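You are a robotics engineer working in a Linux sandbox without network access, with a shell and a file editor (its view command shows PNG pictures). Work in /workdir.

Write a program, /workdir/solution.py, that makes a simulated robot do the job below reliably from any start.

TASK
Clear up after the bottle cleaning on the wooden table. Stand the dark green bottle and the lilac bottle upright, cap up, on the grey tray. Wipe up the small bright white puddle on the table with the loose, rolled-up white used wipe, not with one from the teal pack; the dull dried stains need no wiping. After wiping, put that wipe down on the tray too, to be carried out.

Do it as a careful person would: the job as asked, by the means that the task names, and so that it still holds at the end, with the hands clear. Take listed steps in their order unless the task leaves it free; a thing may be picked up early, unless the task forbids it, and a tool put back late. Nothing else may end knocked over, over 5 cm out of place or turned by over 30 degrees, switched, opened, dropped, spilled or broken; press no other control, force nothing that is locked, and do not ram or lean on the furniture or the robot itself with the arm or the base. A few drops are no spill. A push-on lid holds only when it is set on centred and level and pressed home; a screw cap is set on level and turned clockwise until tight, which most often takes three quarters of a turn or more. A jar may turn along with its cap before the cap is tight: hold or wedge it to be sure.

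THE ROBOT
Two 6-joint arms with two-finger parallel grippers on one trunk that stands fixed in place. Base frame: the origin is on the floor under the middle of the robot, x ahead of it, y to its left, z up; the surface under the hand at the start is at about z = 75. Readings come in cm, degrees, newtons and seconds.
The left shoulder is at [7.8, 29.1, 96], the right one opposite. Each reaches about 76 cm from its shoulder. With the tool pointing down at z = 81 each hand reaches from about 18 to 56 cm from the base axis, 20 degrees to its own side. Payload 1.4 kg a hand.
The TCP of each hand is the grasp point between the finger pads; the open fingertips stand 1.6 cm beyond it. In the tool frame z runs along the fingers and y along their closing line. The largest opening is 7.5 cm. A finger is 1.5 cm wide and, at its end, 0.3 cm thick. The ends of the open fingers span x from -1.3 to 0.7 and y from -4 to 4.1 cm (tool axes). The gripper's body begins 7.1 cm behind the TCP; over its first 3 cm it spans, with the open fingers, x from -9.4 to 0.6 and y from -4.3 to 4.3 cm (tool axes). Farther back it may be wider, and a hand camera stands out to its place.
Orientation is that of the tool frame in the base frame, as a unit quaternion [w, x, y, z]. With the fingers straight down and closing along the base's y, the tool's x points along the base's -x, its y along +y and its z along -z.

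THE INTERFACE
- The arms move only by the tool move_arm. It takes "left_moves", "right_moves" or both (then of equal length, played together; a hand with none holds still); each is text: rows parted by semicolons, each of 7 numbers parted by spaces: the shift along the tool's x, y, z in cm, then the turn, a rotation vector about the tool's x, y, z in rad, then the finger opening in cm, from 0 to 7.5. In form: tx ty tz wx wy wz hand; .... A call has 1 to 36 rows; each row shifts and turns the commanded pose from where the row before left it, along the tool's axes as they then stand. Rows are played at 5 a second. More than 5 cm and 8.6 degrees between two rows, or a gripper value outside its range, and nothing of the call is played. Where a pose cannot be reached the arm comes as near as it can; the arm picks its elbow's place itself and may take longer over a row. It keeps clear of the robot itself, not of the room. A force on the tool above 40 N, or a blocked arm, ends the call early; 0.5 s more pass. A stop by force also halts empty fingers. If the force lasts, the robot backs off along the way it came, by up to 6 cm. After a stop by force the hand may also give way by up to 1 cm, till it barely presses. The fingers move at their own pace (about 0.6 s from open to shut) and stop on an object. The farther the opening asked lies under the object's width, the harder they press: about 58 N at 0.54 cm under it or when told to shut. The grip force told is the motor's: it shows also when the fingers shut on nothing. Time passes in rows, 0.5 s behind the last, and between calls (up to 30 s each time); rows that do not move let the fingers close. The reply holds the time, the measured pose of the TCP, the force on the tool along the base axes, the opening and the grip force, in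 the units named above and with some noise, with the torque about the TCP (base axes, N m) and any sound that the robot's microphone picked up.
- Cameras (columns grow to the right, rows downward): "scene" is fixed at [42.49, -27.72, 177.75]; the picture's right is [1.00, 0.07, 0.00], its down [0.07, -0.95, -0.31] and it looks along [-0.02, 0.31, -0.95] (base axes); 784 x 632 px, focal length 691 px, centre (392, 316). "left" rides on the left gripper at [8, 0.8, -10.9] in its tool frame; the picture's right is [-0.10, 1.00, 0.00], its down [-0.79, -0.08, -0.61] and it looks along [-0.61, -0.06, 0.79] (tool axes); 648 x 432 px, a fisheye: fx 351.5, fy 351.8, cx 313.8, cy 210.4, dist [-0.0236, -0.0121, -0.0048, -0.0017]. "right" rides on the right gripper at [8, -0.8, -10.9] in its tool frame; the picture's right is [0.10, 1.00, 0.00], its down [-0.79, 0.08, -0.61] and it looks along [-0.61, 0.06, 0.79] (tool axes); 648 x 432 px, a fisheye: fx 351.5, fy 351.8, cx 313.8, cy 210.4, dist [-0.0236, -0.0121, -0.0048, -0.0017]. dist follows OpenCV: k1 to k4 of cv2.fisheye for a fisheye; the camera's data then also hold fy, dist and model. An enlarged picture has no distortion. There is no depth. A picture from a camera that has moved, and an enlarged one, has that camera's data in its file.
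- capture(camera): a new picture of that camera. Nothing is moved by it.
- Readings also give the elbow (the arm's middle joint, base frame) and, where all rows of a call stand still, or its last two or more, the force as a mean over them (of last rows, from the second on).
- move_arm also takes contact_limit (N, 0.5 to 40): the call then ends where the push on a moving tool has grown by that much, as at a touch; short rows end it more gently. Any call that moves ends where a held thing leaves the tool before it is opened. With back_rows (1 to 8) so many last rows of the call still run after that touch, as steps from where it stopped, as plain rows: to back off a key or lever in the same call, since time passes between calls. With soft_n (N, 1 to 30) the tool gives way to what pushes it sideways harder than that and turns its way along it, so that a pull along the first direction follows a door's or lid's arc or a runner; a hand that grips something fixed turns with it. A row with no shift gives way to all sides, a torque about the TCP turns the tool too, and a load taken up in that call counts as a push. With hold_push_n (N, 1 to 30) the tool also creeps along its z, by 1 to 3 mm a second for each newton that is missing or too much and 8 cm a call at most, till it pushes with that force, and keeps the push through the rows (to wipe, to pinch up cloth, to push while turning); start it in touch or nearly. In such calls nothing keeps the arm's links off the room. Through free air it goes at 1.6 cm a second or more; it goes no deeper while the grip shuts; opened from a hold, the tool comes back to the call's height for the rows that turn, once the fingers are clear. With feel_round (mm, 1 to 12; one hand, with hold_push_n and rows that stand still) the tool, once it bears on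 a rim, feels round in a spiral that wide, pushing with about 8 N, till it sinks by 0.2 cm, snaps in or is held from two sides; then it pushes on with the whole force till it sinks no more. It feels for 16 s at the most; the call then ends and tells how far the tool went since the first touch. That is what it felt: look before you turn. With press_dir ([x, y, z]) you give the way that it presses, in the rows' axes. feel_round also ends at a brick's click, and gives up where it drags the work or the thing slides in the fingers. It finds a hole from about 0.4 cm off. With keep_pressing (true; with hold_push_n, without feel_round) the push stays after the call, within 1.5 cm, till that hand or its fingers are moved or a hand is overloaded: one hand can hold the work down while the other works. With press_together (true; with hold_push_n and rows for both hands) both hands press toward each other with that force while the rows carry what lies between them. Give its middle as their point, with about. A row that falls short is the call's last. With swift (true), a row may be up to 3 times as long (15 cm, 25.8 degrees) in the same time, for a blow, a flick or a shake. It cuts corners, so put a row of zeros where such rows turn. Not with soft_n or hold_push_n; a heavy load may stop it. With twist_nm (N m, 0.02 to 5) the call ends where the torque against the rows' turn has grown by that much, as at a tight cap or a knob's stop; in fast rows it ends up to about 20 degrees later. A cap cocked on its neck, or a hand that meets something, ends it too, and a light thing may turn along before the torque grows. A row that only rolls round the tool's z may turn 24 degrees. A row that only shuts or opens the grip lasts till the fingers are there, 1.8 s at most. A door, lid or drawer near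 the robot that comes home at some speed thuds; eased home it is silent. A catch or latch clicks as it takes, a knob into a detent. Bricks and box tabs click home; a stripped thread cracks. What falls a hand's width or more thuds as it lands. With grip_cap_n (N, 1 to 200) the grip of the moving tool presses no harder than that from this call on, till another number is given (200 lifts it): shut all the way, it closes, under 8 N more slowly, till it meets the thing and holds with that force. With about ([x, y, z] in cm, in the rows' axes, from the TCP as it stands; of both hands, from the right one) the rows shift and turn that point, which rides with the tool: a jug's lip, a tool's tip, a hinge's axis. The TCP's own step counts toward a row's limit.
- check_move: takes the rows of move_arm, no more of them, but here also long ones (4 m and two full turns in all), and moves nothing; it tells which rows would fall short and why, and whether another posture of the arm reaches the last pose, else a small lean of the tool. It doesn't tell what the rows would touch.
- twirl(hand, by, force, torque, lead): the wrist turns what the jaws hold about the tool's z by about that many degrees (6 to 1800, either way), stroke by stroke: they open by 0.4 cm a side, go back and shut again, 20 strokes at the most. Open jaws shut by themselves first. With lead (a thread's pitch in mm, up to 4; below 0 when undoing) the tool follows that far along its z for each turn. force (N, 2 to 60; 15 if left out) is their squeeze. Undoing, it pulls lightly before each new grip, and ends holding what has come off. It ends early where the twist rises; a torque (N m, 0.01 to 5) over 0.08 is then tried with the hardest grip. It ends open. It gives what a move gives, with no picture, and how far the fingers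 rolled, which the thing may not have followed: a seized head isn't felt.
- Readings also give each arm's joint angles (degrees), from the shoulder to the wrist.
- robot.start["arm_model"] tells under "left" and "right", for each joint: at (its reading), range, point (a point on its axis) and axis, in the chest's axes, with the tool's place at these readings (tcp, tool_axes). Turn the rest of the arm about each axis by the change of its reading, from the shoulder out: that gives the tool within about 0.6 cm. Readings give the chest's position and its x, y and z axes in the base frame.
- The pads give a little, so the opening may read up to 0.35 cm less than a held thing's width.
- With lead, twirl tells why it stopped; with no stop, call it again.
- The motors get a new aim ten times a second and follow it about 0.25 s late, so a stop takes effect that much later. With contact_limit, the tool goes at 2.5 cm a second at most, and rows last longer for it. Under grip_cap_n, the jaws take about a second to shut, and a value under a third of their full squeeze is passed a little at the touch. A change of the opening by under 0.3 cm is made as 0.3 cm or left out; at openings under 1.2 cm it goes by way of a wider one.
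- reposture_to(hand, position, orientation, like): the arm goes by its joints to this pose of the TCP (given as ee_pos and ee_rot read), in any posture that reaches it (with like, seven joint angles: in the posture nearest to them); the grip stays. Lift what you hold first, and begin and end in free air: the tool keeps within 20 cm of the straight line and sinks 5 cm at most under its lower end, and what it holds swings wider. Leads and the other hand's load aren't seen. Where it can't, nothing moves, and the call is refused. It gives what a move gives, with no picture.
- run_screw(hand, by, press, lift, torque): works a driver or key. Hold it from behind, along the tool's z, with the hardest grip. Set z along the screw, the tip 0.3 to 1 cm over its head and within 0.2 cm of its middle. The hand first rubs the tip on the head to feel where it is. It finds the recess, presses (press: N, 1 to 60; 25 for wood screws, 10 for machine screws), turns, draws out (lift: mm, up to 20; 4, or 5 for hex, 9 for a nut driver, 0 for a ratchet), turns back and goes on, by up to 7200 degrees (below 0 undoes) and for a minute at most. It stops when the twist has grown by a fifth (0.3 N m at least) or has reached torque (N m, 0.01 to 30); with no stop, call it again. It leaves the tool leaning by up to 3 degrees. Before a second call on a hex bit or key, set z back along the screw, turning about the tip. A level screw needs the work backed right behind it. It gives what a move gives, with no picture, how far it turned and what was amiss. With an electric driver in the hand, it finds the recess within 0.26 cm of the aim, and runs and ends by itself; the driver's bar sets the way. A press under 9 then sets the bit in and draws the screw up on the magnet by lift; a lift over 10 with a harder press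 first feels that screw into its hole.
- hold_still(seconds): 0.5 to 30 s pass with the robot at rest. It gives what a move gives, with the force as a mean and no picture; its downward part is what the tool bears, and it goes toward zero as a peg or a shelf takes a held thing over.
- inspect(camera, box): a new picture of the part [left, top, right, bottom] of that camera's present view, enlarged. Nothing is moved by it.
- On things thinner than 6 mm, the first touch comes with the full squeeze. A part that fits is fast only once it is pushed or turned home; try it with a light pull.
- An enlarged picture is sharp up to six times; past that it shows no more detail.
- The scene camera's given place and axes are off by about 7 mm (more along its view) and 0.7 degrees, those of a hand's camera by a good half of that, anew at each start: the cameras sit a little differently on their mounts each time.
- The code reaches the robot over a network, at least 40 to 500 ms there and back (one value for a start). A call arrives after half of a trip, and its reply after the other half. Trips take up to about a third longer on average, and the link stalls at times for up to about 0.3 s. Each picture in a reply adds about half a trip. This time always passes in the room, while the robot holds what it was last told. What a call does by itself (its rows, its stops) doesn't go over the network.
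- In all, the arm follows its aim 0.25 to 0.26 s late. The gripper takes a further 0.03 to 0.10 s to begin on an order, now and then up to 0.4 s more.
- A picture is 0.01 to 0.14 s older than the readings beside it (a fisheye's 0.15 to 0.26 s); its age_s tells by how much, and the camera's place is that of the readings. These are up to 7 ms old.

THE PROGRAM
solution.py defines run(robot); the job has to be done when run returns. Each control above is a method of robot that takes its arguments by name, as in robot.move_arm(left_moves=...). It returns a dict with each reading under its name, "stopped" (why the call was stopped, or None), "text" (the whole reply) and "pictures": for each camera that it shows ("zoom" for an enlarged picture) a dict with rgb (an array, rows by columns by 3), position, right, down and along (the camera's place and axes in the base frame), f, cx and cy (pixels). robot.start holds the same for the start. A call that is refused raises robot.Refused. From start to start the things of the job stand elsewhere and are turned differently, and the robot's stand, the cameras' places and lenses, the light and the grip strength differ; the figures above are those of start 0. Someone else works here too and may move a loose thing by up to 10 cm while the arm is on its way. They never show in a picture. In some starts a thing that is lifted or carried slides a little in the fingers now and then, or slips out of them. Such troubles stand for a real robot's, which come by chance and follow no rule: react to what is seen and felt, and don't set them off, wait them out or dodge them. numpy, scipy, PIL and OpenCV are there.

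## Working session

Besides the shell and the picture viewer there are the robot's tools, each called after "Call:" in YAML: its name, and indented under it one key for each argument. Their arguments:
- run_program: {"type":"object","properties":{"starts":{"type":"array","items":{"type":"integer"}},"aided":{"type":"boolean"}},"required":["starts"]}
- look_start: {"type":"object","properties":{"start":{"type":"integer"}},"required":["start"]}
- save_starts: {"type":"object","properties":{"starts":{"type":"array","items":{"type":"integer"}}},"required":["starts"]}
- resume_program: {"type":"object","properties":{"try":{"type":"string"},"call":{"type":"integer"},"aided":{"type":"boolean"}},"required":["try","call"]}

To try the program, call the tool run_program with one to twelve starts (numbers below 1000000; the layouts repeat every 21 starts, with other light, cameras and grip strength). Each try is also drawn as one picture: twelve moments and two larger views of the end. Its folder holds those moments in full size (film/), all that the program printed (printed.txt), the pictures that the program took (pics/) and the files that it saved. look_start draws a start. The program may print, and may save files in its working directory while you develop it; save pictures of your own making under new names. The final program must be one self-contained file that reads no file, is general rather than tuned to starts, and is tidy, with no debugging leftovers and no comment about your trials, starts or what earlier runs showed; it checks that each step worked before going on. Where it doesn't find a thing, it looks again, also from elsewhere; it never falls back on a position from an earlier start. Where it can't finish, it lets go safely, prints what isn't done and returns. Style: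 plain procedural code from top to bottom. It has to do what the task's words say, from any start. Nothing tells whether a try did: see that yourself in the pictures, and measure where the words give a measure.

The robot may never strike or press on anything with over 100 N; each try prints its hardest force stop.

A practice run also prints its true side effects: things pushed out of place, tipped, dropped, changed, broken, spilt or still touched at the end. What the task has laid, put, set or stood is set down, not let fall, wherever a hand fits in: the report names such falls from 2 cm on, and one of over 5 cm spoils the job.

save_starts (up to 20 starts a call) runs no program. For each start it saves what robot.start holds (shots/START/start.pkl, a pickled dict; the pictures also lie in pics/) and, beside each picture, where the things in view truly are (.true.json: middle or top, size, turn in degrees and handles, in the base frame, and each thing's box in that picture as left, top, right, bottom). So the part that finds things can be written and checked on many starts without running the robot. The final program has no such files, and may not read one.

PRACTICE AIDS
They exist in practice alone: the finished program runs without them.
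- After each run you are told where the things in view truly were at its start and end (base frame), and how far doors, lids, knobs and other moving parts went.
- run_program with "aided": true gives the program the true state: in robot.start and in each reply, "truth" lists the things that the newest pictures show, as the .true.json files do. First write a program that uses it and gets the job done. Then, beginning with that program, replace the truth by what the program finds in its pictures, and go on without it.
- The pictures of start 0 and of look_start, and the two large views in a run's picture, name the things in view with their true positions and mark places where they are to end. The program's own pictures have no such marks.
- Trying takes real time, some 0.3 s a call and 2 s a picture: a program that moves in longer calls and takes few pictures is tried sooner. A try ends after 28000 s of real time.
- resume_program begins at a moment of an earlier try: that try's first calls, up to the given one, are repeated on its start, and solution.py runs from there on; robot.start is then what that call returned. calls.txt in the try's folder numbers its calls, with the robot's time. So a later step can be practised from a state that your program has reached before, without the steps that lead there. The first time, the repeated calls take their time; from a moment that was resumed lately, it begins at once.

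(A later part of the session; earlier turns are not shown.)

```bash
cd /workdir && cat src/1_geo.py
```

```text
"""Clear up after the bottle cleaning.

Both bottles are stood on the tray, the puddle is wiped up with the used wipe,
and the wipe is laid on the tray.

All places are in the frame in which the scene camera sees the table. An arm is
calibrated against that frame by matching the wood grain in the pictures of its
hand camera. Lengths are in cm, angles in degrees, poses are 4 x 4 matrices.
"""
import itertools

import cv2
import numpy as np
from scipy.optimize import least_squares, minimize
from scipy.spatial import cKDTree
from scipy.spatial.transform import Rotation

# The robot
SIDE = {"left": 1.0, "right": -1.0}
UPPER_ARM, FOREARM, FOREARM_BEND, WRIST_LINK = 26.4, 25.22, 13.74, 7.39
WRIST_IN_TOOL = np.array([-4.42, 0.0, -16.63])
JOINT_LOW = np.array([-60.0, -45.0, 28.0, -85.0, 15.0, -114.0])
JOINT_HIGH = np.array([100.0, 110.0, 160.0, 86.0, 165.0, 114.0])
STAND_CORNER = np.array([16.5, 45.0, 88.0])
FINGERTIPS = np.array([[0.6, -3.9, 1.6], [0.6, 3.9, 1.6]])
OPEN, WIPE_OPENING = 7.5, 5.0
APPROACH, TIP_LIFT = 11.0, 0.7
WIPE_GRIP, WIPING_PUSH = 30.0, 3.0
NO_LOAD = np.zeros((0, 4))
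PARKED = np.array([-35.0, -10.0, 100.0, 85.0, 90.0, 0.0])
HOME = np.array([10.0, 5.0, 90.0, 80.0, 90.0, 0.0])
LOOKOUTS = np.array([
    [0, 10, 85, 85, 90, 0], [15, 20, 75, 85, 90, -75], [20, 20, 75, 85, 90, 80],
    [25, 40, 50, 75, 112, 20], [10, 38, 55, 65, 90, 0], [0, 25, 70, 80, 72, 0],
    [35, 15, 80, 85, 90, 60], [55, 25, 70, 80, 90, 0], [-10, 25, 70, 85, 90, 40],
], float)

# The things. A profile lists height, half thickness and half width.
TABLE = 75.0
TRAY_HALF, TRAY_FLAT_HALF = np.array([21.5, 16.0]), np.array([18.5, 13.0])
TRAY_FLOOR, TRAY_RIM = TABLE + 0.4, TABLE + 2.2
BOTTLES = {
    "lilac": {
        "profile": np.array([[0, 1.55, 2.75], [0.5, 1.85, 3.12], [6.0, 1.85, 3.12], [12.0, 1.8, 3.0],
                             [14.85, 1.75, 2.82], [15.5, 1.55, 2.65]]),
        "cap": 12.5, "holds": (8.0, 10.0, 11.0)},
    "green": {
        "profile": np.array([[0, 1.7, 2.55], [0.5, 1.9, 2.88], [9.3, 2.0, 3.02], [10.5, 1.85, 2.8],
                             [13.7, 1.3, 1.85], [16.3, 1.1, 1.5], [16.65, 1.05, 1.35]]),
        "cap": 13.9, "holds": (7.5, 9.0)},
}
SEARCH_PLACES = np.array([[40, 28, 80], [52, 35, 80], [32, 15, 77], [55, 12, 80], [35, -10, 80], [48, -12, 80]], float)
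TRIES = 6
# Gap to other things and leans from a lying bottle's axis that a grasp may have, from best to worst.
GRASP_DEMANDS = [(3.0, (57, 63, 70)), (1.5, (57, 63, 70, 78)), (1.5, (-75, -65, 85)), (0.3, (-75, -65, 63, 70, 78))]
MIDDLE = np.array([0.0, 0.0, 8.0])
X, Y, Z = np.eye(3)


class Trouble(Exception):
    """A step did not work out."""


# ---------------------------------------------------------------- geometry

def turn(vector):
    """Rotation matrix of a rotation vector in degrees."""
    return cv2.Rodrigues(np.radians(np.asarray(vector, float)))[0]


def turn_of(matrix):
    """Rotation vector in degrees of a rotation matrix or a pose."""
    return Rotation.from_matrix(matrix[:3, :3]).as_rotvec(degrees=True)


def pose(position=(0, 0, 0), rotation=np.eye(3)):
    matrix = np.eye(4)
    matrix[:3, :3], matrix[:3, 3] = rotation, position
    return matrix


def invert(matrix):
    return pose(-matrix[:3, 3] @ matrix[:3, :3], matrix[:3, :3].T)


def apply(matrix, points):
    return np.asarray(points, float) @ matrix[:3, :3].T + matrix[:3, 3]


def shifted(matrix, by):
    return pose(matrix[:3, 3] + by, matrix[:3, :3])


def nudged(matrix, step):
    """The pose shifted by step[:3] and turned on the spot by step[3:]."""
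    return pose(matrix[:3, 3] + step[:3], turn(step[3:]) @ matrix[:3, :3])


def difference(start, end):
    """The step that nudges one pose into the other."""
    return np.concatenate([end[:3, 3] - start[:3, 3], turn_of(end[:3, :3] @ start[:3, :3].T)])


def heading(vector):
    return np.degrees(np.arctan2(vector[1], vector[0]))


def angle_between(a, b):
    return np.degrees(np.arccos(np.clip(a @ b, -1, 1)))


# -------------------------------------------------------------- kinematics

def shoulder(hand):
    return np.array([6.0, 30.0 * SIDE[hand], 96.0])


def forward(hand, q):
    """Nominal tool pose, and the places of elbow, wrist, hand joint and its motor."""
    side = SIDE[hand]
    plane = turn(-side * q[0] * Z)
    pitches = np.radians([q[1], q[1] + q[2] - FOREARM_BEND])
    links = np.outer(np.sin(pitches), plane[:, 0]) + np.outer(np.cos(pitches), Z)
    elbow = shoulder(hand) + 2.0 * plane[:, 0] + UPPER_ARM * links[0]
    wrist = elbow + FOREARM * links[1]
    pitched = plane @ turn((q[1] + q[2] + q[3]) * Y)
    joint = wrist + WRIST_LINK * pitched[:, 2]
    axes = pitched @ turn(-side * (q[4] - 90) * X) @ turn(-side * q[5] * Z)
    return (pose(joint - axes @ WRIST_IN_TOOL, axes),
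            np.array([elbow, wrist, joint, joint - 4.0 * pitched[:, 0]]))


def backward(hand, tool):
    """Nominal joint angles of a tool pose, or None if it is too far off."""
    side = SIDE[hand]
    joint = apply(tool, WRIST_IN_TOOL) - shoulder(hand)
    swing = heading(joint)
    axes = turn(-swing * Z) @ tool[:3, :3]
    pitch = np.arctan2(axes[0, 2], axes[2, 2]) % (2 * np.pi)
    out = np.hypot(joint[0], joint[1]) - 2.0 - WRIST_LINK * np.sin(pitch)
    up = joint[2] - WRIST_LINK * np.cos(pitch)
    cosine = (out ** 2 + up ** 2 - UPPER_ARM ** 2 - FOREARM ** 2) / (2 * UPPER_ARM * FOREARM)
    if abs(cosine) > 1:
        return None
    bend = np.arccos(cosine)
    q2 = np.degrees(np.arctan2(out, up) - np.arctan2(FOREARM * np.sin(bend), UPPER_ARM + FOREARM * cosine))
    q3 = np.degrees(bend) + FOREARM_BEND
    q5 = 90 + side * np.degrees(np.arcsin(np.clip(axes[1, 2], -1, 1)))
    q6 = -side * np.degrees(np.arctan2(axes[1, 0], axes[1, 1]))
    return np.array([-side * swing, q2, q3, np.degrees(pitch) - q2 - q3, q5, q6])


def read_joints(reading, hand):
    return np.delete(np.array(reading[hand + "_joint angles"], float), 2)


def new_arm(start, hand):
    """The model of an arm, as yet uncalibrated."""
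    mount = invert(forward(hand, read_joints(start, hand))[0]) @ given_pose(start["pictures"][hand])
    return {"hand": hand, "base": pose(), "offsets": np.zeros(6), "mount": mount, "lens": mount,
            "tool_from_lens": invert(mount), "sightings": [], "grip": OPEN, "load": NO_LOAD}


def lens_pose(arm, q):
    return arm["base"] @ forward(arm["hand"], q + arm["offsets"])[0] @ arm["lens"]


def tool_pose(arm, q):
    return lens_pose(arm, q) @ arm["tool_from_lens"]


def joints_for(arm, tool, slack=0.0):
    """Joint readings that truly bring the tool to a pose, or None if it is out of reach."""
    q = backward(arm["hand"], invert(arm["base"]) @ tool @ invert(arm["lens"] @ arm["tool_from_lens"]))
    if q is None:
        return None
    q = q - arm["offsets"]
    return q if np.all((q > JOINT_LOW - slack) & (q < JOINT_HIGH + slack)) else None


def hand_spheres(opening):
    """Spheres (x, y, z, radius) in the tool's frame that cover the hand; the first four are the fingertips."""
    finger = np.array([[0.4, 0.2, 1.4, 0.2], [-1.1, 0.2, 1.4, 0.2],
                       [0.1, 0.5, -0.5, 0.55], [-2.4, 0.5, -0.5, 0.55],
                       [-0.3, 0.9, -2.6, 0.9], [-2.0, 0.9, -2.6, 0.9], [-3.7, 0.9, -2.8, 0.9],
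                       [-1.0, 2.0, -5.3, 1.7], [-3.6, 2.0, -5.3, 1.7], [-6.0, 2.0, -5.6, 1.7],
                       [-8.2, 2.6, -6.6, 1.4]]) + [0, opening / 2, 0, 0]
    fingers = np.stack([finger, finger * [1, -1, 1, 1]], 1).reshape(-1, 4)
    palm = [[x, y, -8.0, 2.2] for x in (-1.4, -4.4, -7.4) for y in (-3.0, 0.0, 3.0)]
    rest = [[-4.4, 0, -12.0, 3.8], [8.7, 0, -11.8, 2.4], [5.0, 0, -11.5, 1.2], [2.0, 0, -11.5, 1.2]]
    return np.vstack([fingers, palm, rest])


def arm_spheres(arm, q, opening):
    """Spheres (x, y, z, radius) that cover the hand and the arm."""
    hand = hand_spheres(opening)
    elbow, wrist, joint, motor = apply(arm["base"], forward(arm["hand"], q + arm["offsets"])[1])
    links = np.vstack([joint, motor, np.linspace(wrist, elbow, 6), np.linspace(elbow, shoulder(arm["hand"]), 5)[1:-1]])
    return np.vstack([np.column_stack([apply(tool_pose(arm, q), hand[:, :3]), hand[:, 3]]),
                      np.column_stack([links, np.full(len(links), 4.6)])])


# ----------------------------------------------------------------- cameras

def given_pose(picture):
    axes = np.array([picture["right"], picture["down"], picture["along"]]).T
    return pose(picture["position"], Rotation.from_matrix(axes).as_matrix())


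def fisheye_gain(picture, angle):
    return 1 + sum(k * angle ** (2 * n + 2) for n, k in enumerate(picture["dist"]))


def project(picture, points):
    """Pixels at which a picture shows points."""
    seen = apply(invert(picture["pose"]), points)
    if "dist" in picture:
        off = np.hypot(seen[..., 0], seen[..., 1]) + 1e-9
        angle = np.minimum(np.arctan2(off, seen[..., 2]), 1.3)
        scale = angle * fisheye_gain(picture, angle) / off
    else:
        scale = 1 / np.maximum(seen[..., 2], 1e-3)
    return seen[..., :2] * scale[..., None] * picture["f"] + [picture["cx"], picture["cy"]]


def on_plane(picture, pixels, height):
    """Points at a given height that a picture shows at these pixels."""
    flat = (np.asarray(pixels, float) - [picture["cx"], picture["cy"]]) / picture["f"]
    if "dist" in picture:
        off = np.linalg.norm(flat, axis=-1, keepdims=True) + 1e-9
        angle = off
        for _ in range(8):
            angle = off / fisheye_gain(picture, angle)
        flat = flat * np.tan(angle) / off
    rays = np.concatenate([flat, np.ones_like(flat[..., :1])], -1) @ picture["pose"][:3, :3].T
    eye = picture["pose"][:3, 3]
    return eye + rays * (height - eye[2]) / np.minimum(rays[..., 2:], -1e-3)


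def sample(picture, layer, points, smooth=True):
    """Values of a layer of the picture at a 2-d array of points; zero outside the picture."""
    pixels = project(picture, points).astype(np.float32)
    return cv2.remap(layer, pixels[..., 0], pixels[..., 1],
                     cv2.INTER_LINEAR if smooth else cv2.INTER_NEAREST)


def silhouette(picture, points):
    """Mask of the convex outline of points in a picture."""
    pixels = np.clip(project(picture, points), -3000, 3000)
    mask = np.zeros(picture["rgb"].shape[:2], np.uint8)
    return cv2.fillConvexPoly(mask, cv2.convexHull((pixels * 16).astype(np.int32)), 1, shift=4)


def hand_picture(picture, arm, q, opening):
    """A hand camera's picture with its pose, and a mask of what the gripper leaves clear."""
    picture = dict(picture, pose=lens_pose(arm, q))
    edges = [(1.7, -1.4, 0.4), (-2.5, -4.6, 1.9), (-4.8, -7.2, 3.4), (-6.0, -9.5, 4.5)]
    parts = [[(x, side * (opening / 2 + y), z) for z, back, thick in edges for x in (0.7, back) for y in (-0.1, thick)]
             for side in (-1, 1)]
    parts.append([(x, y, z) for x in (0.7, -9.5) for y in range(-8, 9, 2) for z in (-5.7, -10.0)])
    hidden = np.max([silhouette(picture, apply(tool_pose(arm, q), part)) for part in parts], 0)
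    return dict(picture, clear=1 - cv2.dilate(hidden, np.ones((7, 7), np.uint8)))


def scene_picture(picture, spheres):
    """A scene camera's picture with its pose, and a mask of what the arms leave clear."""
    picture = dict(picture, pose=given_pose(picture), clear=np.ones(picture["rgb"].shape[:2], np.uint8))
    depths = apply(invert(picture["pose"]), spheres[:, :3])[:, 2]
    for (u, v), radius, depth in zip(project(picture, spheres[:, :3]), spheres[:, 3], depths):
        if depth > 10:
            cv2.circle(picture["clear"], (int(u), int(v)), int((1.15 * radius + 0.7) * picture["f"] / depth), 0, -1)
    return picture


def colours(rgb):
    """Brightness and tints of a picture, and masks of the colours that matter on this table."""
    red, green, blue = np.moveaxis(cv2.GaussianBlur(rgb.astype(np.float32), (0, 0), 0.8), -1, 0)
    redness, blueness = np.log((red + 8) / (green + 8)), np.log((blue + 8) / (green + 8))
    bright = np.maximum(red, green)
    lilac = (redness > 0.13) & (redness < 0.5) & (blueness > -0.06) & (redness + blueness > 0.17)
    neutral = (redness > -0.13) & (redness < 0.2) & (blueness < 0.09) & (blueness > -0.27)
    return {
        "bright": bright, "redness": redness, "blueness": blueness, "lilac": lilac,
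        "green": (redness < -0.06) & (blueness < -0.17) & (redness + blueness < -0.36),
        "wood": (redness > 0.17) & (blueness < -0.62) & (redness - blueness > 1.05) & (bright > 22),
        "grey": neutral & ~lilac & (bright > 58),
    }


# ------------------------------------------------------------- calibration

CELL = 0.2
GRID = np.stack([*np.meshgrid(np.arange(10, 100, CELL), np.arange(-60, 70, CELL))], -1)
GRID = np.concatenate([GRID, np.full_like(GRID[..., :1], TABLE)], -1)


def grain(picture):
    """The wood grain of a picture laid flat on the table grid, and where it is seen."""
    wood = cv2.erode(colours(picture["rgb"])["wood"].astype(np.uint8), np.ones((5, 5), np.uint8))
    seen = sample(picture, wood, GRID, smooth=False).astype(np.float32)
    sight = GRID - picture["pose"][:3, 3]
    sight /= np.linalg.norm(sight, axis=-1, keepdims=True)
    seen *= (sight @ picture["pose"][:3, 2] > 0.55) & (sight[..., 2] < -0.3)
    shade = np.log(picture["rgb"][..., :2].astype(np.float32).sum(-1) + 10)
    shade = sample(picture, cv2.GaussianBlur(shade, (0, 0), 0.7), GRID)

    def blur(layer, sigma):
        return cv2.GaussianBlur(layer * seen, (0, 0), sigma) / (cv2.GaussianBlur(seen, (0, 0), sigma) + 1e-6)

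    detail = blur(shade, 0.9) - blur(shade, 3.5)
    return (detail / np.sqrt(blur(detail ** 2, 6) + 0.004 ** 2) * seen).astype(np.float32), seen


def match_patches(reference, picture, reach, half=18):
    """Table places of grain patches, their shifts to the reference, and how firm each shift is."""
    detail, seen = grain(picture)
    edge = half + reach
    matches = []
    for i, j in itertools.product(*(range(edge, size - edge, 14) for size in detail.shape)):
        patch = np.s_[i - half:i + half, j - half:j + half]
        if seen[patch].mean() < 0.5 or reference[1][patch].mean() < 0.4:
            continue
        area = reference[0][i - edge:i + edge, j - edge:j + edge]
        energy = np.maximum(cv2.matchTemplate(area ** 2, seen[patch], cv2.TM_CCORR), 0) + 20
        score = cv2.matchTemplate(area, detail[patch], cv2.TM_CCORR)
        score /= np.sqrt(energy * (detail[patch] ** 2).sum() + 1e-6)
        v, u = np.unravel_index(score.argmax(), score.shape)
        if score[v, u] < 0.35 or not (0 < u < 2 * reach and 0 < v < 2 * reach):
            continue
        near = score[v - 1:v + 2, u - 1:u + 2].astype(float)
        skew = (near[0, 2] + near[2, 0] - near[0, 0] - near[2, 2]) / 4
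        curve = np.array([[2 * near[1, 1] - near[1, 0] - near[1, 2], skew],
                          [skew, 2 * near[1, 1] - near[0, 1] - near[2, 1]]])
        if np.linalg.det(curve) < 1e-6:
            continue
        slope = [(near[1, 2] - near[1, 0]) / 2, (near[2, 1] - near[0, 1]) / 2]
        shift = np.array([u, v]) - reach + np.clip(np.linalg.solve(curve, slope), -1, 1)
        firmness = np.linalg.cholesky(curve / np.trace(curve) + 0.05 * np.eye(2)).T
        matches.append((GRID[patch][seen[patch] > 0].mean(0), shift * CELL, firmness))
    return [np.array(column) for column in zip(*matches)] if len(matches) >= 30 else None


def register(reference, picture):
    """True pose of a hand camera and its covariance, or None if too little grain matches."""
    step = np.zeros(6)
    prior = np.diag(np.array([1.5, 1.5, 1.0, 4.0, 4.0, 4.0]) ** -2)
    chance = np.random.default_rng(0)

    def moved(by):
        return dict(picture, pose=nudged(picture["pose"], by))

    def solve(weights):
        normal = np.einsum("n,nia,nib->ab", weights, slopes, slopes) / 0.15 ** 2 + prior
        pull = np.einsum("n,nia,ni->a", weights, slopes, shifts) / 0.15 ** 2 - prior @ step
        return np.linalg.solve(normal, pull), normal

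    def agreement(change):
        return np.exp(-((slopes @ change - shifts) ** 2).sum(1) / tolerance ** 2)

    for reach, tolerance in ((26, 0.5), (8, 0.3), (4, 0.2)):
        matches = match_patches(reference, moved(step), reach)
        if matches is None:
            return None
        places, shifts, firmness = matches
        pixels = project(moved(step), places)
        slopes = firmness @ np.stack([(on_plane(moved(step + 0.01 * axis), pixels, TABLE) - places)[:, :2] / 0.01
                                      for axis in np.eye(6)], -1)
        shifts = np.einsum("nij,nj->ni", firmness, shifts)
        guesses = [solve(1.0 * (chance.permutation(len(places)) < 4))[0] for _ in range(150)]
        change = max([np.zeros(6)] + guesses, key=lambda guess: agreement(guess).sum())
        for _ in range(6):
            change, normal = solve(agreement(change))
        support = agreement(change).sum()
        step = step + change
    if support < max(55, 0.65 * len(places)):
        return None
    return nudged(picture["pose"], step), np.linalg.inv(normal)


def fit_arm(arm):
    """Fit the arm's base, joint offsets and camera mount to all its registered pictures."""
    middle = pose([45, 0, TABLE])
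    spread = np.array([1.5, 1.5, 0.7, 0.5, 0.5, 0.7, 1, 1, 1, 4, 4, 4, 2, 2, 2, 3, 3, 3])
    noise = np.diag(np.array([0.1, 0.1, 0.1, 0.15, 0.15, 0.15]) ** 2)
    whiteners = [np.linalg.inv(np.linalg.cholesky(4 * covariance + noise))
                 for _, _, covariance in arm["sightings"]]

    def misfit(x):
        arm["base"] = nudged(middle, x[:6]) @ invert(middle)
        arm["lens"] = nudged(pose(), x[6:12]) @ arm["mount"]
        arm["offsets"] = x[12:]
        errors = [whitener @ difference(lens_pose(arm, q), lens)
                  for (q, lens, _), whitener in zip(arm["sightings"], whiteners)]
        return np.concatenate(errors + [x / spread])

    misfit(least_squares(misfit, np.zeros(18), loss="soft_l1", f_scale=2.0).x)


def fit_fingers(arm, pictures):
    """Find where the open fingertips, the dark shapes that stay put in all pictures, sit before the lens."""
    lightest = np.max([picture["rgb"][..., 0] for picture in pictures], 0)
    view = dict(pictures[0], pose=arm["mount"])
    tips = []
    for u, v in np.round(project(view, FINGERTIPS)).astype(int):
        window = lightest[v - 32:v + 45, u - 35:u + 35]
        dark = window < (np.percentile(window, 4) + np.percentile(window, 70)) / 2
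        _, labels, stats, _ = cv2.connectedComponentsWithStats(dark.astype(np.uint8))
        if len(stats) < 2:
            return
        rows, columns = np.nonzero(labels == 1 + stats[1:, cv2.CC_STAT_AREA].argmax())
        tips.append([u - 35 + columns[rows < rows.min() + 3].mean(), v - 32 + rows.min()])

    def misfit(shift):
        seen = project(dict(view, pose=shifted(arm["mount"], shift)), FINGERTIPS)
        return np.concatenate([(seen - tips).ravel(), shift / 0.3])

    found = least_squares(misfit, np.zeros(3))
    if found.cost < 25:
        arm["tool_from_lens"] = invert(shifted(arm["mount"], found.x))
```

```bash
cd /workdir && cat src/2_see.py
```

```text
# -------------------------------------------------------------- perception

def oval(half_x, half_y, power, count):
    angles = np.linspace(0, 2 * np.pi, count, endpoint=False)
    circle = np.stack([np.cos(angles), np.sin(angles)], -1)
    return np.sign(circle) * np.abs(circle) ** (2 / power) * [half_x, half_y]


def bottle_points(name, heights=None, count=24):
    """Surface points in the bottle's frame: z runs from foot to cap, y along the width."""
    profile = BOTTLES[name]["profile"]
    rings = []
    for height in profile[:, 0] if heights is None else heights:
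        halves = [np.interp(height, profile[:, 0], profile[:, column]) for column in (1, 2)]
        rings.append(np.column_stack([oval(*halves, 2.65, count), np.full(count, height)]))
    return np.vstack(rings)


def tray_outline(inset, height):
    """Points round the tray in its own frame, this far in from its edge."""
    directions = oval(1, 1, 2, 40)
    return np.column_stack([np.sign(directions.round(6)) * (TRAY_HALF - 5.0) + (5.0 - inset) * directions,
                            np.full(40, height)])


def depth_in_tray(tray, points):
    """How far points lie inside the tray's outer edge; below zero outside it."""
    beyond = np.abs(apply(invert(tray), points)[..., :2]) - (TRAY_HALF - 5.0)
    return 5.0 - np.linalg.norm(np.maximum(beyond, 0), axis=-1) - np.minimum(beyond.max(-1), 0)


def ground(tray, points):
    """Height of the table or the tray under points."""
    return np.interp(depth_in_tray(tray, points), [-0.3, 0.0, 1.2, 3.0], [TABLE, TRAY_RIM, TRAY_RIM, TRAY_FLOOR])


def covered(layer, mask):
    return cv2.mean(layer, mask)[0] * cv2.countNonZero(mask)


def climb(score, steps):
    """The offset from zero that maximises a score, sought in steps of about this size."""
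    best = np.zeros(len(steps))
    for scale in (1.0, 0.4):
        simplex = best + np.vstack([np.zeros(len(steps)), np.diag(steps) * scale])
        best = minimize(lambda x: -score(x), best, method="Nelder-Mead",
                        options={"initial_simplex": simplex, "xatol": 0.03, "fatol": np.inf}).x
    return best


def blobs(mask):
    """Pixel lists (column, row) of the connected parts of a mask, largest first."""
    _, labels, stats, _ = cv2.connectedComponentsWithStats(mask.astype(np.uint8))
    order = 1 + np.argsort(-stats[1:, cv2.CC_STAT_AREA])
    return [np.argwhere(labels == label)[:, ::-1] for label in order[:25]]


def find_tray(picture):
    """Pose of the tray on the floor plane, or None."""
    masks = colours(picture["rgb"])
    grey = masks["grey"] & (masks["bright"] < 1.15 * np.median(masks["bright"][masks["wood"]]))
    layer = grey.astype(np.float32) - 2 * masks["wood"]
    flat = sample(picture, grey.astype(np.uint8), shifted_grid(TRAY_FLOOR), smooth=False)
    flat = cv2.morphologyEx(flat * (GRID[..., 0] > STAND_CORNER[0]), cv2.MORPH_OPEN, np.ones((21, 21), np.uint8))
    rim = tray_outline(0.0, TRAY_RIM)
    inner = np.zeros(grey.shape, np.uint8)

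    def fill(tray):
        """Grey inside the rim, less the grey just outside it, in shares of the tray's area."""
        inside = silhouette(picture, apply(tray, rim))
        cv2.subtract(silhouette(picture, apply(tray, tray_outline(-2.0, TRAY_RIM))), inside, inner)
        area = cv2.contourArea(project(picture, apply(tray, rim)).astype(np.float32))
        return (covered(layer, inside) - 0.5 * covered(layer, inner)) / area

    best, best_score = None, 0.5
    for cells in blobs(flat)[:3]:
        if len(cells) * CELL ** 2 < 250:
            break
        places = GRID[cells[:, 1], cells[:, 0], :2].astype(np.float32)
        if abs(places[:, 1].mean()) > 45:
            continue
        middle = places.mean(0)
        guess = max((pose([*middle, 0], turn(yaw * Z)) for yaw in range(0, 180, 10)), key=fill)
        step = climb(lambda x: fill(nudged(guess, [x[0], x[1], 0, 0, 0, x[2]])), [3.0, 3.0, 8.0])
        tray = nudged(guess, [step[0], step[1], 0, 0, 0, step[2]])
        if fill(tray) > best_score:
            best, best_score = tray, fill(tray)
    return best


def shifted_grid(height):
    return GRID + (height - TABLE) * Z


def pixel_grid(picture):
    rows, columns = picture["rgb"].shape[:2]
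    return np.dstack(np.meshgrid(np.arange(columns), np.arange(rows)))


def bare_tray(picture, tray, masks):
    """Mask of the pixels that show the tray itself."""
    over = depth_in_tray(tray, on_plane(picture, pixel_grid(picture), TRAY_RIM - 0.5)) > -0.8
    grey = over & masks["grey"]
    if grey.sum() < 200:
        return grey
    usual = {key: np.median(masks[key][grey]) for key in ("bright", "redness", "blueness")}
    return (over & (np.abs(masks["redness"] - usual["redness"]) < 0.09)
            & (np.abs(masks["blueness"] - usual["blueness"] + 0.04) < 0.14)
            & (masks["bright"] > 0.45 * usual["bright"]) & (masks["bright"] < 1.45 * usual["bright"]))


def close_up(picture, middle, name, tray, size=300):
    """An undistorted view of the place of a bottle, with layers that tell what looks like it."""
    eye = picture["pose"][:3, 3]
    distance = np.linalg.norm(middle - eye)
    along = (middle - eye) / distance
    right = np.cross(picture["pose"][:3, 1], along)
    right /= np.linalg.norm(right)
    view = {"pose": pose(eye, np.array([right, np.cross(along, right), along]).T),
            "f": size * max(distance, 14.0) / 30.0, "cx": size / 2, "cy": size / 2,
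            "rgb": np.zeros((size, size, 3), np.uint8)}
    rays = apply(view["pose"], np.dstack([(pixel_grid(view) - size / 2) / view["f"], np.ones((size, size))]))
    view["rgb"] = sample(picture, picture["rgb"], rays)
    view["clear"] = sample(picture, picture["clear"], rays, smooth=False)
    masks = colours(view["rgb"])
    before_table = np.linalg.norm(on_plane(view, pixel_grid(view), TABLE)[..., :2] - [50, 0], axis=-1) < 70
    view["paint"] = (masks[name] * view["clear"]).astype(np.float32)
    like = np.select([masks[name], masks["wood"] | bare_tray(view, tray, masks), ~before_table], [1.0, -1.0, 0.0], 0.7)
    view["like"] = (like * view["clear"]).astype(np.float32)
    view["weight"] = (1.0 if "dist" in picture else 0.5) * (distance / view["f"]) ** 2
    return view


def likeness(views, shapes, bottle):
    """How well a bottle at this pose explains the views, in cm2 of matching outline."""
    whole, cap = (apply(bottle, shape) for shape in shapes)
    score = 0.0
    for view in views:
        inside = silhouette(view, whole)
        score += view["weight"] * (covered(view["like"], inside) + 0.5 * covered(view["paint"], inside)
                                   - 1.2 * covered(view["paint"], silhouette(view, cap)))
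    return score


def bottle_shapes(name):
    """Points of the whole bottle and of its cap."""
    top = BOTTLES[name]["profile"][-1, 0]
    return bottle_points(name), bottle_points(name, [BOTTLES[name]["cap"] + 0.5, top])


def resting(name, tray, standing, x, y, yaw):
    """Pose of a bottle that stands or lies with its middle over (x, y)."""
    if standing:
        return pose([x, y, min(ground(tray, [x, y, 0]), TRAY_FLOOR)], turn(yaw * Z))
    profile = BOTTLES[name]["profile"]
    along = np.linspace(-7.5, 7.5, 16)
    floor = ground(tray, np.array([x, y, 0]) + np.outer(along, turn(yaw * Z)[:, 0]))
    needed = floor + np.interp(along + MIDDLE[2], profile[:, 0], profile[:, 1])
    slopes = np.linspace(-0.25, 0.25, 21)
    heights = (needed - np.outer(slopes, along)).max(1)
    best = (heights + 0.01 * np.abs(slopes)).argmin()
    axes = turn(yaw * Z) @ turn((90 - np.degrees(np.arctan(slopes[best]))) * Y)
    return pose(np.array([x, y, heights[best]]) - axes @ MIDDLE, axes)


def is_standing(bottle):
    return bottle[2, 2] > 0.7


def refit_bottle(views, name, tray, bottle):
    """The resting pose near this one that explains the views best."""
    shapes, standing = bottle_shapes(name), is_standing(bottle)
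    place = np.array([*apply(bottle, MIDDLE)[:2], heading(bottle[:, 0 if standing else 2])])
    step = climb(lambda x: likeness(views, shapes, resting(name, tray, standing, *(place + x))), [0.8, 0.8, 15.0])
    return resting(name, tray, standing, *(place + step))


def is_plausible(view, name, bottle):
    """Whether the outline of a bottle at this pose is in sight, well filled and holds most of its colour."""
    inside = silhouette(view, apply(bottle, bottle_points(name)))
    in_sight, painted = covered(view["clear"], inside), covered(view["paint"], inside)
    return (in_sight > 0.4 * cv2.countNonZero(inside) and covered(view["like"], inside) > 0.45 * in_sight
            and painted > max(0.04 * in_sight, 0.7 * view["paint"].sum()))


def find_bottle(pictures, name, tray):
    """Pose of a resting bottle that the first picture shows and the others agree with, or None."""
    paint = colours(pictures[0]["rgb"])[name] * pictures[0]["clear"]
    paint = cv2.morphologyEx(paint, cv2.MORPH_OPEN, np.ones((2, 2), np.uint8))
    shapes = bottle_shapes(name)
    best, best_score = None, 0.0
    for pixels in blobs(cv2.dilate(paint, np.ones((13, 13), np.uint8)))[:3]:
        pixels = pixels[paint[pixels[:, 1], pixels[:, 0]] > 0]
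        seeds = {True: on_plane(pictures[0], pixels.mean(0), TABLE + 7),
                 False: on_plane(pictures[0], pixels.mean(0), TABLE + 2.5)}
        if len(pixels) < 40 or np.linalg.norm(seeds[True][:2]) > 95:
            continue
        views = [close_up(picture, seeds[True], name, tray) for picture in pictures]
        for standing, yaws in ((True, range(0, 180, 30)), (False, range(0, 360, 20))):
            guesses = [resting(name, tray, standing, seeds[standing][0] + dx, seeds[standing][1] + dy, yaw)
                       for yaw in yaws for dx, dy in itertools.product((-2.5, 0, 2.5), repeat=2)]
            for guess in sorted(guesses, key=lambda guess: -likeness(views, shapes, guess))[:3]:
                bottle = refit_bottle(views, name, tray, guess)
                score = likeness(views, shapes, bottle)
                if score > best_score and is_plausible(views[0], name, bottle):
                    best, best_score = bottle, score
    return best


def markings(picture):
    """The fine light and dark pattern of a picture."""
    shade = np.log(picture["rgb"].astype(np.float32).sum(-1) + 30)
    return np.tanh(6 * (cv2.GaussianBlur(shade, (0, 0), 2.0) - cv2.GaussianBlur(shade, (0, 0), 7.0)))


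def skin(name):
    """Points of a bottle's side in rows and columns, and the outward direction at each."""
    heights = np.arange(0.4, BOTTLES[name]["profile"][-1, 0] - 0.3, 0.2)
    points = bottle_points(name, heights, 96).reshape(len(heights), 96, 3)
    normals = np.cross(np.roll(points, -1, 1) - np.roll(points, 1, 1), Z)
    return points, normals / np.linalg.norm(normals, axis=-1, keepdims=True)


def unwrap(picture, pattern, surface, bottle):
    """A picture's pattern on the side of a bottle at this pose, and where the side is in sight."""
    points = apply(bottle, surface[0])
    sight = picture["pose"][:3, 3] - points
    facing = (sight * (surface[1] @ bottle[:3, :3].T)).sum(-1) > 0.45 * np.linalg.norm(sight, axis=-1)
    return sample(picture, pattern, points), facing * sample(picture, picture["clear"], points, smooth=False)


def fit_held(pictures, name, tray, tool, grasp, label):
    """The tool's pose in the frame of the bottle that it holds, which may have slid or tilted between the pads.

    The hand camera's picture, which comes first, is matched with the label as it was unwrapped at the grasp.
    """
    shapes, surface, pattern = bottle_shapes(name), skin(name), markings(pictures[0])
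    views = [close_up(picture, apply(tool @ invert(grasp), MIDDLE), name, tray) for picture in pictures]

    def slid(x):
        return pose(x[:3], turn(x[3] * Y)) @ invert(grasp)

    def score(x):
        seen, in_sight = unwrap(pictures[0], pattern, surface, tool @ slid(x))
        both = (in_sight * label[1]) > 0
        now, then = seen[both], label[0][both]
        match = now @ then / np.sqrt((now @ now + 20) * (then @ then + 20))
        outline = likeness(views, shapes, tool @ slid(x))
        return 40 * match + 0.5 * outline - np.sum((x / [3.5, 0.5, 3.5, 20.0]) ** 2)

    axis = grasp[2, :3]
    guesses = [np.array([*(turn(tilt * Y) @ axis * slide), tilt])
               for slide in np.arange(-6, 2.1, 0.4) for tilt in range(-24, 25, 8)]
    fits = [guess + climb(lambda x: score(guess + x), [0.4, 0.1, 0.4, 4.0])
            for guess in [np.zeros(4)] + sorted(guesses, key=score)[-2:]]
    return invert(slid(max(fits, key=score)))


def outlines(picture, bottles):
    """Mask of the bottles in a picture, with a margin."""
    mask = np.zeros(picture["clear"].shape, np.uint8)
    for name, bottle in bottles.items():
        mask |= silhouette(picture, apply(bottle, (bottle_points(name) - MIDDLE) * [1.35, 1.2, 1.1] + MIDDLE))
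    return mask


def white_patches(picture, tray, bottles, height):
    """White things that lie free on the wood or on the tray, each as its outline at the given height."""
    masks, level = colours(picture["rgb"]), shifted_grid(height)
    visible = picture["clear"] * (1 - outlines(picture, bottles))
    over_tray = silhouette(picture, apply(tray, np.vstack([tray_outline(-0.8, TRAY_RIM), tray_outline(1.0, TABLE)])))
    seen, grey, wood, over_tray = (sample(picture, visible * np.uint8(mask), level, smooth=False)
                                   for mask in (1, masks["grey"], masks["wood"], over_tray))
    bright = sample(picture, masks["bright"], level)
    usual = np.median(bright[over_tray > 0]) if over_tray.any() else 0
    shading = cv2.medianBlur(np.where(over_tray, bright, usual).astype(np.uint8), 45)
    white = grey * ((over_tray == 0) | (bright > 1.24 * shading))
    backing = wood | over_tray * (1 - white)
    white = cv2.morphologyEx(white * (GRID[..., 0] > STAND_CORNER[0] - 2), cv2.MORPH_OPEN, np.ones((5, 5), np.uint8))
    patches = []
    for cells in blobs(cv2.morphologyEx(white, cv2.MORPH_CLOSE, np.ones((3, 3), np.uint8))):
        hull = cv2.fillConvexPoly(np.zeros_like(white), cv2.convexHull(cells), 1)
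        ring = cv2.dilate(hull, np.ones((15, 15), np.uint8)) - cv2.dilate(hull, np.ones((7, 7), np.uint8))
        places = level[cells[:, 1], cells[:, 0]]
        if len(cells) * CELL ** 2 > 4 and covered(backing, ring) > 0.75 * covered(seen, ring):
            spreads, axes = np.linalg.eigh(np.cov(places[:, :2].T))
            patches.append({"middle": places.mean(0), "yaw": heading(axes[:, 1]), "places": places[::7],
                            "width": np.sqrt(12 * spreads[0]), "length": np.sqrt(12 * spreads[1]),
                            "area": len(cells) * CELL ** 2, "in_sight": cv2.mean(seen, ring)[0]})
    return [patch for patch in patches if patch["in_sight"] > 0.7 and np.linalg.norm(patch["middle"][:2]) < 75]


def find_wipe(picture, tray, bottles):
    """The white patch that is most like the rolled-up wipe, or None."""
    patches = [patch for patch in white_patches(picture, tray, bottles, TABLE + 1.2)
               if 7 < patch["length"] < 14 and 1.3 < patch["width"] < 6]
    return min(patches, key=lambda patch: abs(patch["length"] - 10) + abs(patch["width"] - 2.8), default=None)


def find_puddle(picture, tray, bottles):
    """The white patch on the table that is most like a small puddle, or None."""
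    patches = [patch for patch in white_patches(picture, tray, bottles, TABLE)
               if 2 < patch["width"] and patch["length"] < 7 and depth_in_tray(tray, patch["middle"]) < -1]
    return max(patches, key=lambda patch: patch["area"], default=None)


def find_smears(picture, tray, bottles, middle):
    """Places round the puddle where the wood looks whitened, or None if the picture doesn't show the spot."""
    offsets = np.arange(-9, 9, CELL)
    area = np.dstack([*np.meshgrid(middle[0] + offsets, middle[1] + offsets), np.full((len(offsets),) * 2, TABLE)])
    hidden = outlines(picture, bottles) | silhouette(picture, apply(tray, np.vstack(
        [tray_outline(-1.2, TABLE), tray_outline(-1.2, TRAY_RIM)])))
    visible = sample(picture, picture["clear"] * (1 - hidden), area, smooth=False) > 0
    distances = np.linalg.norm(area - middle, axis=-1)
    if visible[distances < 5].mean() < 0.95:
        return None
    rgb = cv2.GaussianBlur(sample(picture, picture["rgb"].astype(np.float32), area), (0, 0), 1.0)
    whiteness = rgb[..., 2] / (rgb[..., 0] + 12)
    smeared = visible & (distances < 8.5) & (whiteness > np.median(whiteness[visible]) + 0.11)
    return area[cv2.morphologyEx(smeared.astype(np.uint8), cv2.MORPH_OPEN, np.ones((2, 2), np.uint8)) > 0]


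def find_clutter(picture, tray, bottles, flat_things):
    """Points that fill whatever else stands about, as far as its outline in the picture allows."""
    masks = colours(picture["rgb"])
    taken = (~(masks["wood"] | bare_tray(picture, tray, masks))).astype(np.uint8)
    taken = cv2.morphologyEx(cv2.morphologyEx(taken, cv2.MORPH_CLOSE, np.ones((3, 3), np.uint8)),
                             cv2.MORPH_OPEN, np.ones((9, 9), np.uint8))
    known = outlines(picture, bottles) | (1 - picture["clear"])
    for thing in flat_things:
        known |= cv2.dilate(silhouette(picture, thing["places"]), np.ones((11, 11), np.uint8))
    levels = np.array([shifted_grid(height)[::5, ::5] for height in TABLE + np.arange(0.5, 19, 1.5)])
    filled = np.cumprod([sample(picture, taken, level, smooth=False) for level in levels], 0)
    unknown = filled * np.array([sample(picture, 1 - known, level, smooth=False) for level in levels])
    return levels[(filled > 0) & (unknown.sum(0) > 2) & (levels[..., 0] > STAND_CORNER[0] + 3.5)]
```

```bash
cd /workdir && cat src/3_plan.py
```

```text
# ---------------------------------------------------------------- planning

def interpolate(hand, waypoints, pace):
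    """Joint angles along the waypoints, close enough for the tool to go `pace` cm or less a step."""
    fine = [waypoints[0]]
    for start, end in zip(waypoints, waypoints[1:]):
        fine += list(np.linspace(start, end, 2 + int(np.abs(end - start).max() / 3))[1:])
    poses = [forward(hand, q)[0] for q in fine]
    steps = np.array([difference(*pair) for pair in zip(poses, poses[1:])])
    lengths = np.maximum(np.linalg.norm(steps[:, :3], axis=1) / pace,
                         np.linalg.norm(steps[:, 3:], axis=1) / min(7.0, 3.0 * pace))
    marks = np.concatenate([[0], np.cumsum(lengths + 1e-9)])
    wanted = np.linspace(0, marks[-1], 2 + int(marks[-1]))
    return np.array([np.interp(wanted, marks, column) for column in np.array(fine).T]).T


def straight(arm, start, end, slack=0.0):
    """Joint waypoints that take the tool along a straight line, or None if it leaves the arm's reach."""
    step = difference(start, end)
    count = 1 + int(max(np.linalg.norm(step[:3]) / 2, np.linalg.norm(step[3:]) / 5))
    waypoints = [joints_for(arm, nudged(start, step * (n + 1) / count), slack) for n in range(count)]
    return None if any(q is None for q in waypoints) else waypoints


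def obstacles(world, without=None):
    """Search tree of the points of all things but one."""
    level = shifted_grid(TRAY_RIM)[::5, ::5]
    clouds = [world["clutter"], level[np.abs(depth_in_tray(world["tray"], level) - 0.6) < 0.8]]
    for name, bottle in world["bottles"].items():
        if name != without:
            clouds.append(apply(bottle, bottle_points(name, np.linspace(0, BOTTLES[name]["profile"][-1, 0], 12))))
    if world["wipe"] and without != "wipe":
        clouds.append(world["wipe"]["places"] + 0.8 * Z)
    return cKDTree(np.vstack(clouds))


def bottle_load(name, grasp):
    """Spheres in the tool's frame that cover a held bottle."""
    points = apply(invert(grasp), bottle_points(name, np.linspace(0, BOTTLES[name]["profile"][-1, 0], 7))[::2])
    return np.column_stack([points, np.zeros(len(points))])


def wipe_load(tool):
    """Spheres in the tool's frame that cover the wipe, picked up with the tool at this pose."""
    along = np.cross(tool[:3, 1], Z)
    points = np.outer(np.linspace(-4.5, 4.5, 5), along / np.linalg.norm(along)) - 0.6 * Z
    return np.column_stack([points @ tool[:3, :3], np.full(5, 1.4)])


def room(arm, things, q, opening, load=NO_LOAD):
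    """The gap from the arm and its load to the nearest thing, and that down to the table."""
    spheres = np.vstack([arm_spheres(arm, q, opening),
                         np.column_stack([apply(tool_pose(arm, q), load[:, :3]), load[:, 3]])])
    centres, radii = spheres[:, :3], spheres[:, 3]
    to_stand = np.linalg.norm(np.maximum(np.abs(apply(invert(arm["base"]), centres)) - STAND_CORNER, 0), axis=1)
    to_things = things.query(centres, distance_upper_bound=12)[0]
    return (np.minimum(to_things, to_stand) - radii).min(), (centres[:, 2] - radii).min() - TABLE


def strain(q):
    """Cost of a posture, which grows toward the ends of the joints' ranges."""
    return np.sum((2 * (q - JOINT_LOW) / (JOINT_HIGH - JOINT_LOW) - 1) ** 4)


def crowding(arm, things, stations, opening, least, load=NO_LOAD):
    """Cost of the tightest gap at these tool poses; infinite if it is too small or one is out of reach."""
    gap = 6.0
    for tool in stations:
        q = joints_for(arm, tool)
        if q is None:
            return np.inf
        gap = min(gap, room(arm, things, q, opening, load)[0])
        if gap < least:
            return np.inf
    return (6 - gap) ** 2 / 8


def cheapest(candidates, further_cost):
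    """(total cost, choice) for the best of the (cost, choice) pairs once a further cost is added."""
    best = (np.inf, None)
    for cost, choice in sorted(candidates, key=lambda candidate: candidate[0]):
        if cost >= best[0]:
            break
        best = min(best, (cost + further_cost(choice), choice), key=lambda candidate: candidate[0])
    return best


def backed(tool, distance=APPROACH):
    return tool @ pose(-distance * Z)


def lifted(arm, tool, height=4.5, slant=0.15):
    """The pose above this one and a little nearer to the shoulder."""
    inward = (shoulder(arm["hand"]) - tool[:3, 3]) * [1, 1, 0]
    return shifted(tool, height * (Z + slant * inward / np.linalg.norm(inward)))


def tip_height(tool, opening):
    """Height of the lowest point of the fingers."""
    fingers = hand_spheres(opening)[:22]
    return (apply(tool, fingers[:, :3])[:, 2] - fingers[:, 3]).min()


def route(arm, things, start, end, opening, load):
    """Joint waypoints for the lowest way between two postures that keeps clear of everything, or None."""
    def raised(q, angle):
        return np.clip(q + angle * np.array([0, -1.0, 0, 0.5, 0, 0]), JOINT_LOW - 2, JOINT_HIGH + 2)

    def tightest(qs):
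        return min(min(gap, height + 0.5) for gap, height in (room(arm, things, q, opening, load) for q in qs))

    wanted = min(3.0, tightest([start, end]) - 0.5)
    angles = sorted(itertools.product((0, 6, 13, 22, 34), repeat=2), key=sum)
    ways = [[start, raised(start, first), raised(end, last), end] for first, last in angles]
    ways += [[*way[:2], np.r_[(start[0] + end[0]) / 2, HOME[1:5], (start[5] + end[5]) / 2], *way[2:]] for way in ways]
    best, best_gap = None, min(0.8, wanted - 0.5)
    for way in ways:
        gap = tightest(interpolate(arm["hand"], way, 2.0))
        if gap > wanted:
            return way[1:]
        if gap > best_gap:
            best, best_gap = way[1:], gap
    return best


def lookout(arm, target, aside):
    """A high posture in which the hand camera sees a place, swung aside by so many degrees."""
    swing = -SIDE[arm["hand"]] * heading(target - shoulder(arm["hand"])) + aside

    def cost(q):
        seen = apply(invert(lens_pose(arm, q)), target)
        return abs(heading([seen[2], -seen[1]]) - 15) / 8 + abs(np.linalg.norm(seen) - 32) / 6

    postures = [np.array([np.clip(swing, JOINT_LOW[0], JOINT_HIGH[0]), *angles, 90.0, 0.0])
                for angles in itertools.product(range(-12, 49, 12), range(45, 106, 15), range(-5, 86, 10))]
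    return min((q for q in postures if tip_height(tool_pose(arm, q), OPEN) > TABLE + 23), key=cost)


def tray_spots(tray, inset):
    """Places on the tray's floor, at least this far in from its edge."""
    xs, ys = (np.linspace(inset - half, half - inset, 1 + int((half - inset) / 1.3)) for half in TRAY_HALF)
    return apply(tray, [(x, y, TRAY_FLOOR) for x in xs for y in ys])


def plan_standing(arm, world, name, grasp, least):
    """(cost, tool pose) for standing a bottle on the tray. The corner nearest the arm is left to the wipe."""
    things, load = obstacles(world, name), bottle_load(name, grasp)
    spots = tray_spots(world["tray"], 7.5)
    corner = spots[np.linalg.norm(spots - shoulder(arm["hand"]), axis=1).argmin()]
    others = [bottle[:3, 3] for other, bottle in world["bottles"].items() if other != name]
    costs = (0.3 * np.maximum(9.5 - depth_in_tray(world["tray"], spots), 0)
             + 0.3 * np.maximum(15 - np.linalg.norm(spots - corner, axis=1), 0)
             + sum(0.4 * np.maximum(13 - np.linalg.norm(spots - other, axis=1), 0) for other in others))
    candidates = []
    for yaw in range(0, 360, 15):
        upright = pose(rotation=turn(yaw * Z)) @ grasp
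        for spot, cost in zip(spots, costs):
            q = joints_for(arm, shifted(upright, spot))
            if q is not None:
                candidates.append((cost + strain(q), shifted(upright, spot)))

    def tightness(tool):
        hand = hand_spheres(OPEN)[4:]
        if (apply(tool, hand[:, :3])[:, 2] - hand[:, 3]).min() < TRAY_FLOOR + 1.5:
            return np.inf
        return (crowding(arm, things, [tool, lifted(arm, tool), shifted(tool, -2 * Z)], OPEN, least / 2, load) / 2
                + crowding(arm, things, [tool, backed(tool, APPROACH / 2), backed(tool)], OPEN, least))

    return cheapest(candidates, tightness)


def grasp_pose(world, bottle, grasp):
    """Where the tool goes for a grasp; round a lying bottle the fingertips go right down."""
    tool = bottle @ grasp
    if is_standing(bottle):
        return tool
    floor = min(ground(world["tray"], tool[:3, 3]), TRAY_FLOOR)
    return shifted(tool, (max(floor + 0.2, apply(bottle, MIDDLE)[2] - 2.0) - tip_height(tool, OPEN)) * Z)


def squared(grasp):
    """A grasp after the closing fingers have centred the bottle and laid its axis between their faces."""
    closing = grasp[:3, 1] * [1, 1, 0]
    closing /= np.linalg.norm(closing)
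    return pose(grasp[:3, 3] - (grasp[:3, 3] @ closing) * closing,
                turn(np.degrees(np.cross(grasp[:3, 1], closing))) @ grasp[:3, :3])


def way_in(arm, bottle, tool):
    """The pose from which the hand takes a last look at a bottle, and the one from which it goes straight in."""
    if is_standing(bottle):
        return backed(tool), backed(tool, APPROACH / 2)
    return lifted(arm, backed(tool, 5.5), 5.0, 0.6), backed(tool, 5.5)


def plan_bottle_grasp(arm, world, name, least, lying_leans):
    """The tool's pose in the bottle's frame for a grasp across its width that can also stand it up, or None."""
    bottle, things = world["bottles"][name], obstacles(world, name)
    surface = bottle_points(name, np.linspace(0, BOTTLES[name]["profile"][-1, 0], 12))
    leans = (-45, -30, -15, 0, 15, 25, 35, 45, 55, 65) if is_standing(bottle) else lying_leans
    options = []
    for spin, lean, hold in itertools.product((0, 180), leans, BOTTLES[name]["holds"]):
        candidates = []
        for roll in (0,) if is_standing(bottle) else range(-15, 16, 3):
            grasp = pose(hold * Z, turn((spin + roll) * Z) @ turn((180 - lean) * Y))
            tool = grasp_pose(world, bottle, grasp)
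            in_hand = apply(invert(tool) @ bottle, surface)
            under_palm = in_hand[(in_hand[:, 0] > -10.5) & (in_hand[:, 0] < 1.5), 2]
            q = joints_for(arm, tool)
            if q is not None and tool[2, 2] < -0.3 and under_palm.min() > -5.0:
                candidates.append((strain(q) + (roll / 8) ** 2 + 0.2 * abs(hold - 8), grasp))

        def tightness(grasp):
            tool = grasp_pose(world, bottle, grasp)
            return crowding(arm, things, [tool, *way_in(arm, bottle, tool), lifted(arm, tool)], OPEN, least)

        options.append(cheapest(candidates, tightness))
    return cheapest(options, lambda grasp: plan_standing(
        arm, world, name, invert(bottle) @ grasp_pose(world, bottle, grasp), least)[0])[1]


def wipe_grasp_pose(world, wipe, grasp):
    """Where the tool goes to pinch the wipe, with the fingertips a little above what it lies on."""
    tool = pose(wipe["middle"], turn(wipe["yaw"] * Z)) @ grasp
    floor = ground(world["tray"], wipe["middle"])
    return shifted(tool, (floor + TIP_LIFT - tip_height(tool, WIPE_OPENING)) * Z)


def plan_wipe_grasp(arm, world):
    """The tool's pose in the wipe's frame for a pinch across the roll, or None."""
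    things = obstacles(world, "wipe")
    candidates = []
    for spin, skew, pitch, roll, along in itertools.product(
            (0, 180), (0, -15, 15, -30, 30), (0, -12, 12, -25, 25, 38), (0, -12, 12), (0, -1.5, 1.5)):
        grasp = pose(along * X, turn((spin + skew) * Z) @ turn(roll * X) @ turn((180 - pitch) * Y))
        q = joints_for(arm, wipe_grasp_pose(world, world["wipe"], grasp))
        if q is not None:
            candidates.append((strain(q) + abs(skew) / 15 + abs(pitch) / 12 + abs(roll) / 5 + abs(along) / 2, grasp))

    def tightness(grasp):
        tool = wipe_grasp_pose(world, world["wipe"], grasp)
        return crowding(arm, things, [tool, backed(tool), lifted(arm, tool)], WIPE_OPENING, 0.6)

    return cheapest(candidates, tightness)[1]


def plan_wiping(arm, world, held, middle):
    """The tool's pose for wiping round a place, tilted as it was when it pinched the wipe, or None."""
    things = obstacles(world, "wipe")
    candidates = []
    for yaw in range(0, 360, 15):
        tool = pose([*middle[:2], 0], turn(yaw * Z) @ held[:3, :3])
        tool = shifted(tool, (TABLE + TIP_LIFT - tip_height(tool, 0.5)) * Z)
        q = joints_for(arm, tool)
        if q is not None:
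            candidates.append((strain(q), tool))
    return cheapest(candidates, lambda tool: crowding(
        arm, things, strokes(tool, 0.75), 0.5, -1.0, arm["load"]))[1]


def strokes(tool, size):
    """Tool poses at the ends of side-to-side strokes in several lanes."""
    along = np.cross(tool[:3, 1], Z)
    along /= np.linalg.norm(along)
    corners = [(0, 1), (0, -1), (1, -1), (1, 1), (-1, 1), (-1, -1), (0, -1), (0, 1)]
    return [shifted(tool, size * (1.6 * lane * along + 5.5 * end * np.cross(Z, along))) for lane, end in corners]


def plan_laying(arm, world, held):
    """The tool's pose for laying the wipe on the tray, or None."""
    things = obstacles(world, "wipe")
    along = np.cross(held[:3, 1], Z)
    along /= np.linalg.norm(along)
    spots = tray_spots(world["tray"], 6.5)
    candidates = []
    for yaw, roll in itertools.product(range(0, 360, 20), (0, -15, 15, -30, 30, -42, 42)):
        turned = pose(rotation=turn(yaw * Z) @ turn(roll * along) @ held[:3, :3])
        turned = shifted(turned, (TIP_LIFT - tip_height(turned, 0.5)) * Z)
        ends = np.outer([-5.5, 5.5], turn(yaw * Z) @ along)
        depths = depth_in_tray(world["tray"], spots[:, None] + ends).min(1)
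        for spot, depth in zip(spots[depths > 4], depths[depths > 4]):
            q = joints_for(arm, shifted(turned, spot))
            if q is not None:
                candidates.append((strain(q) + (roll / 22) ** 2 + 0.4 * max(7 - depth, 0), shifted(turned, spot)))
    return cheapest(candidates, lambda tool: crowding(
        arm, things, [tool, lifted(arm, tool), backed(tool, 7), shifted(tool, -Z)], WIPE_OPENING, 1.0))[1]
```

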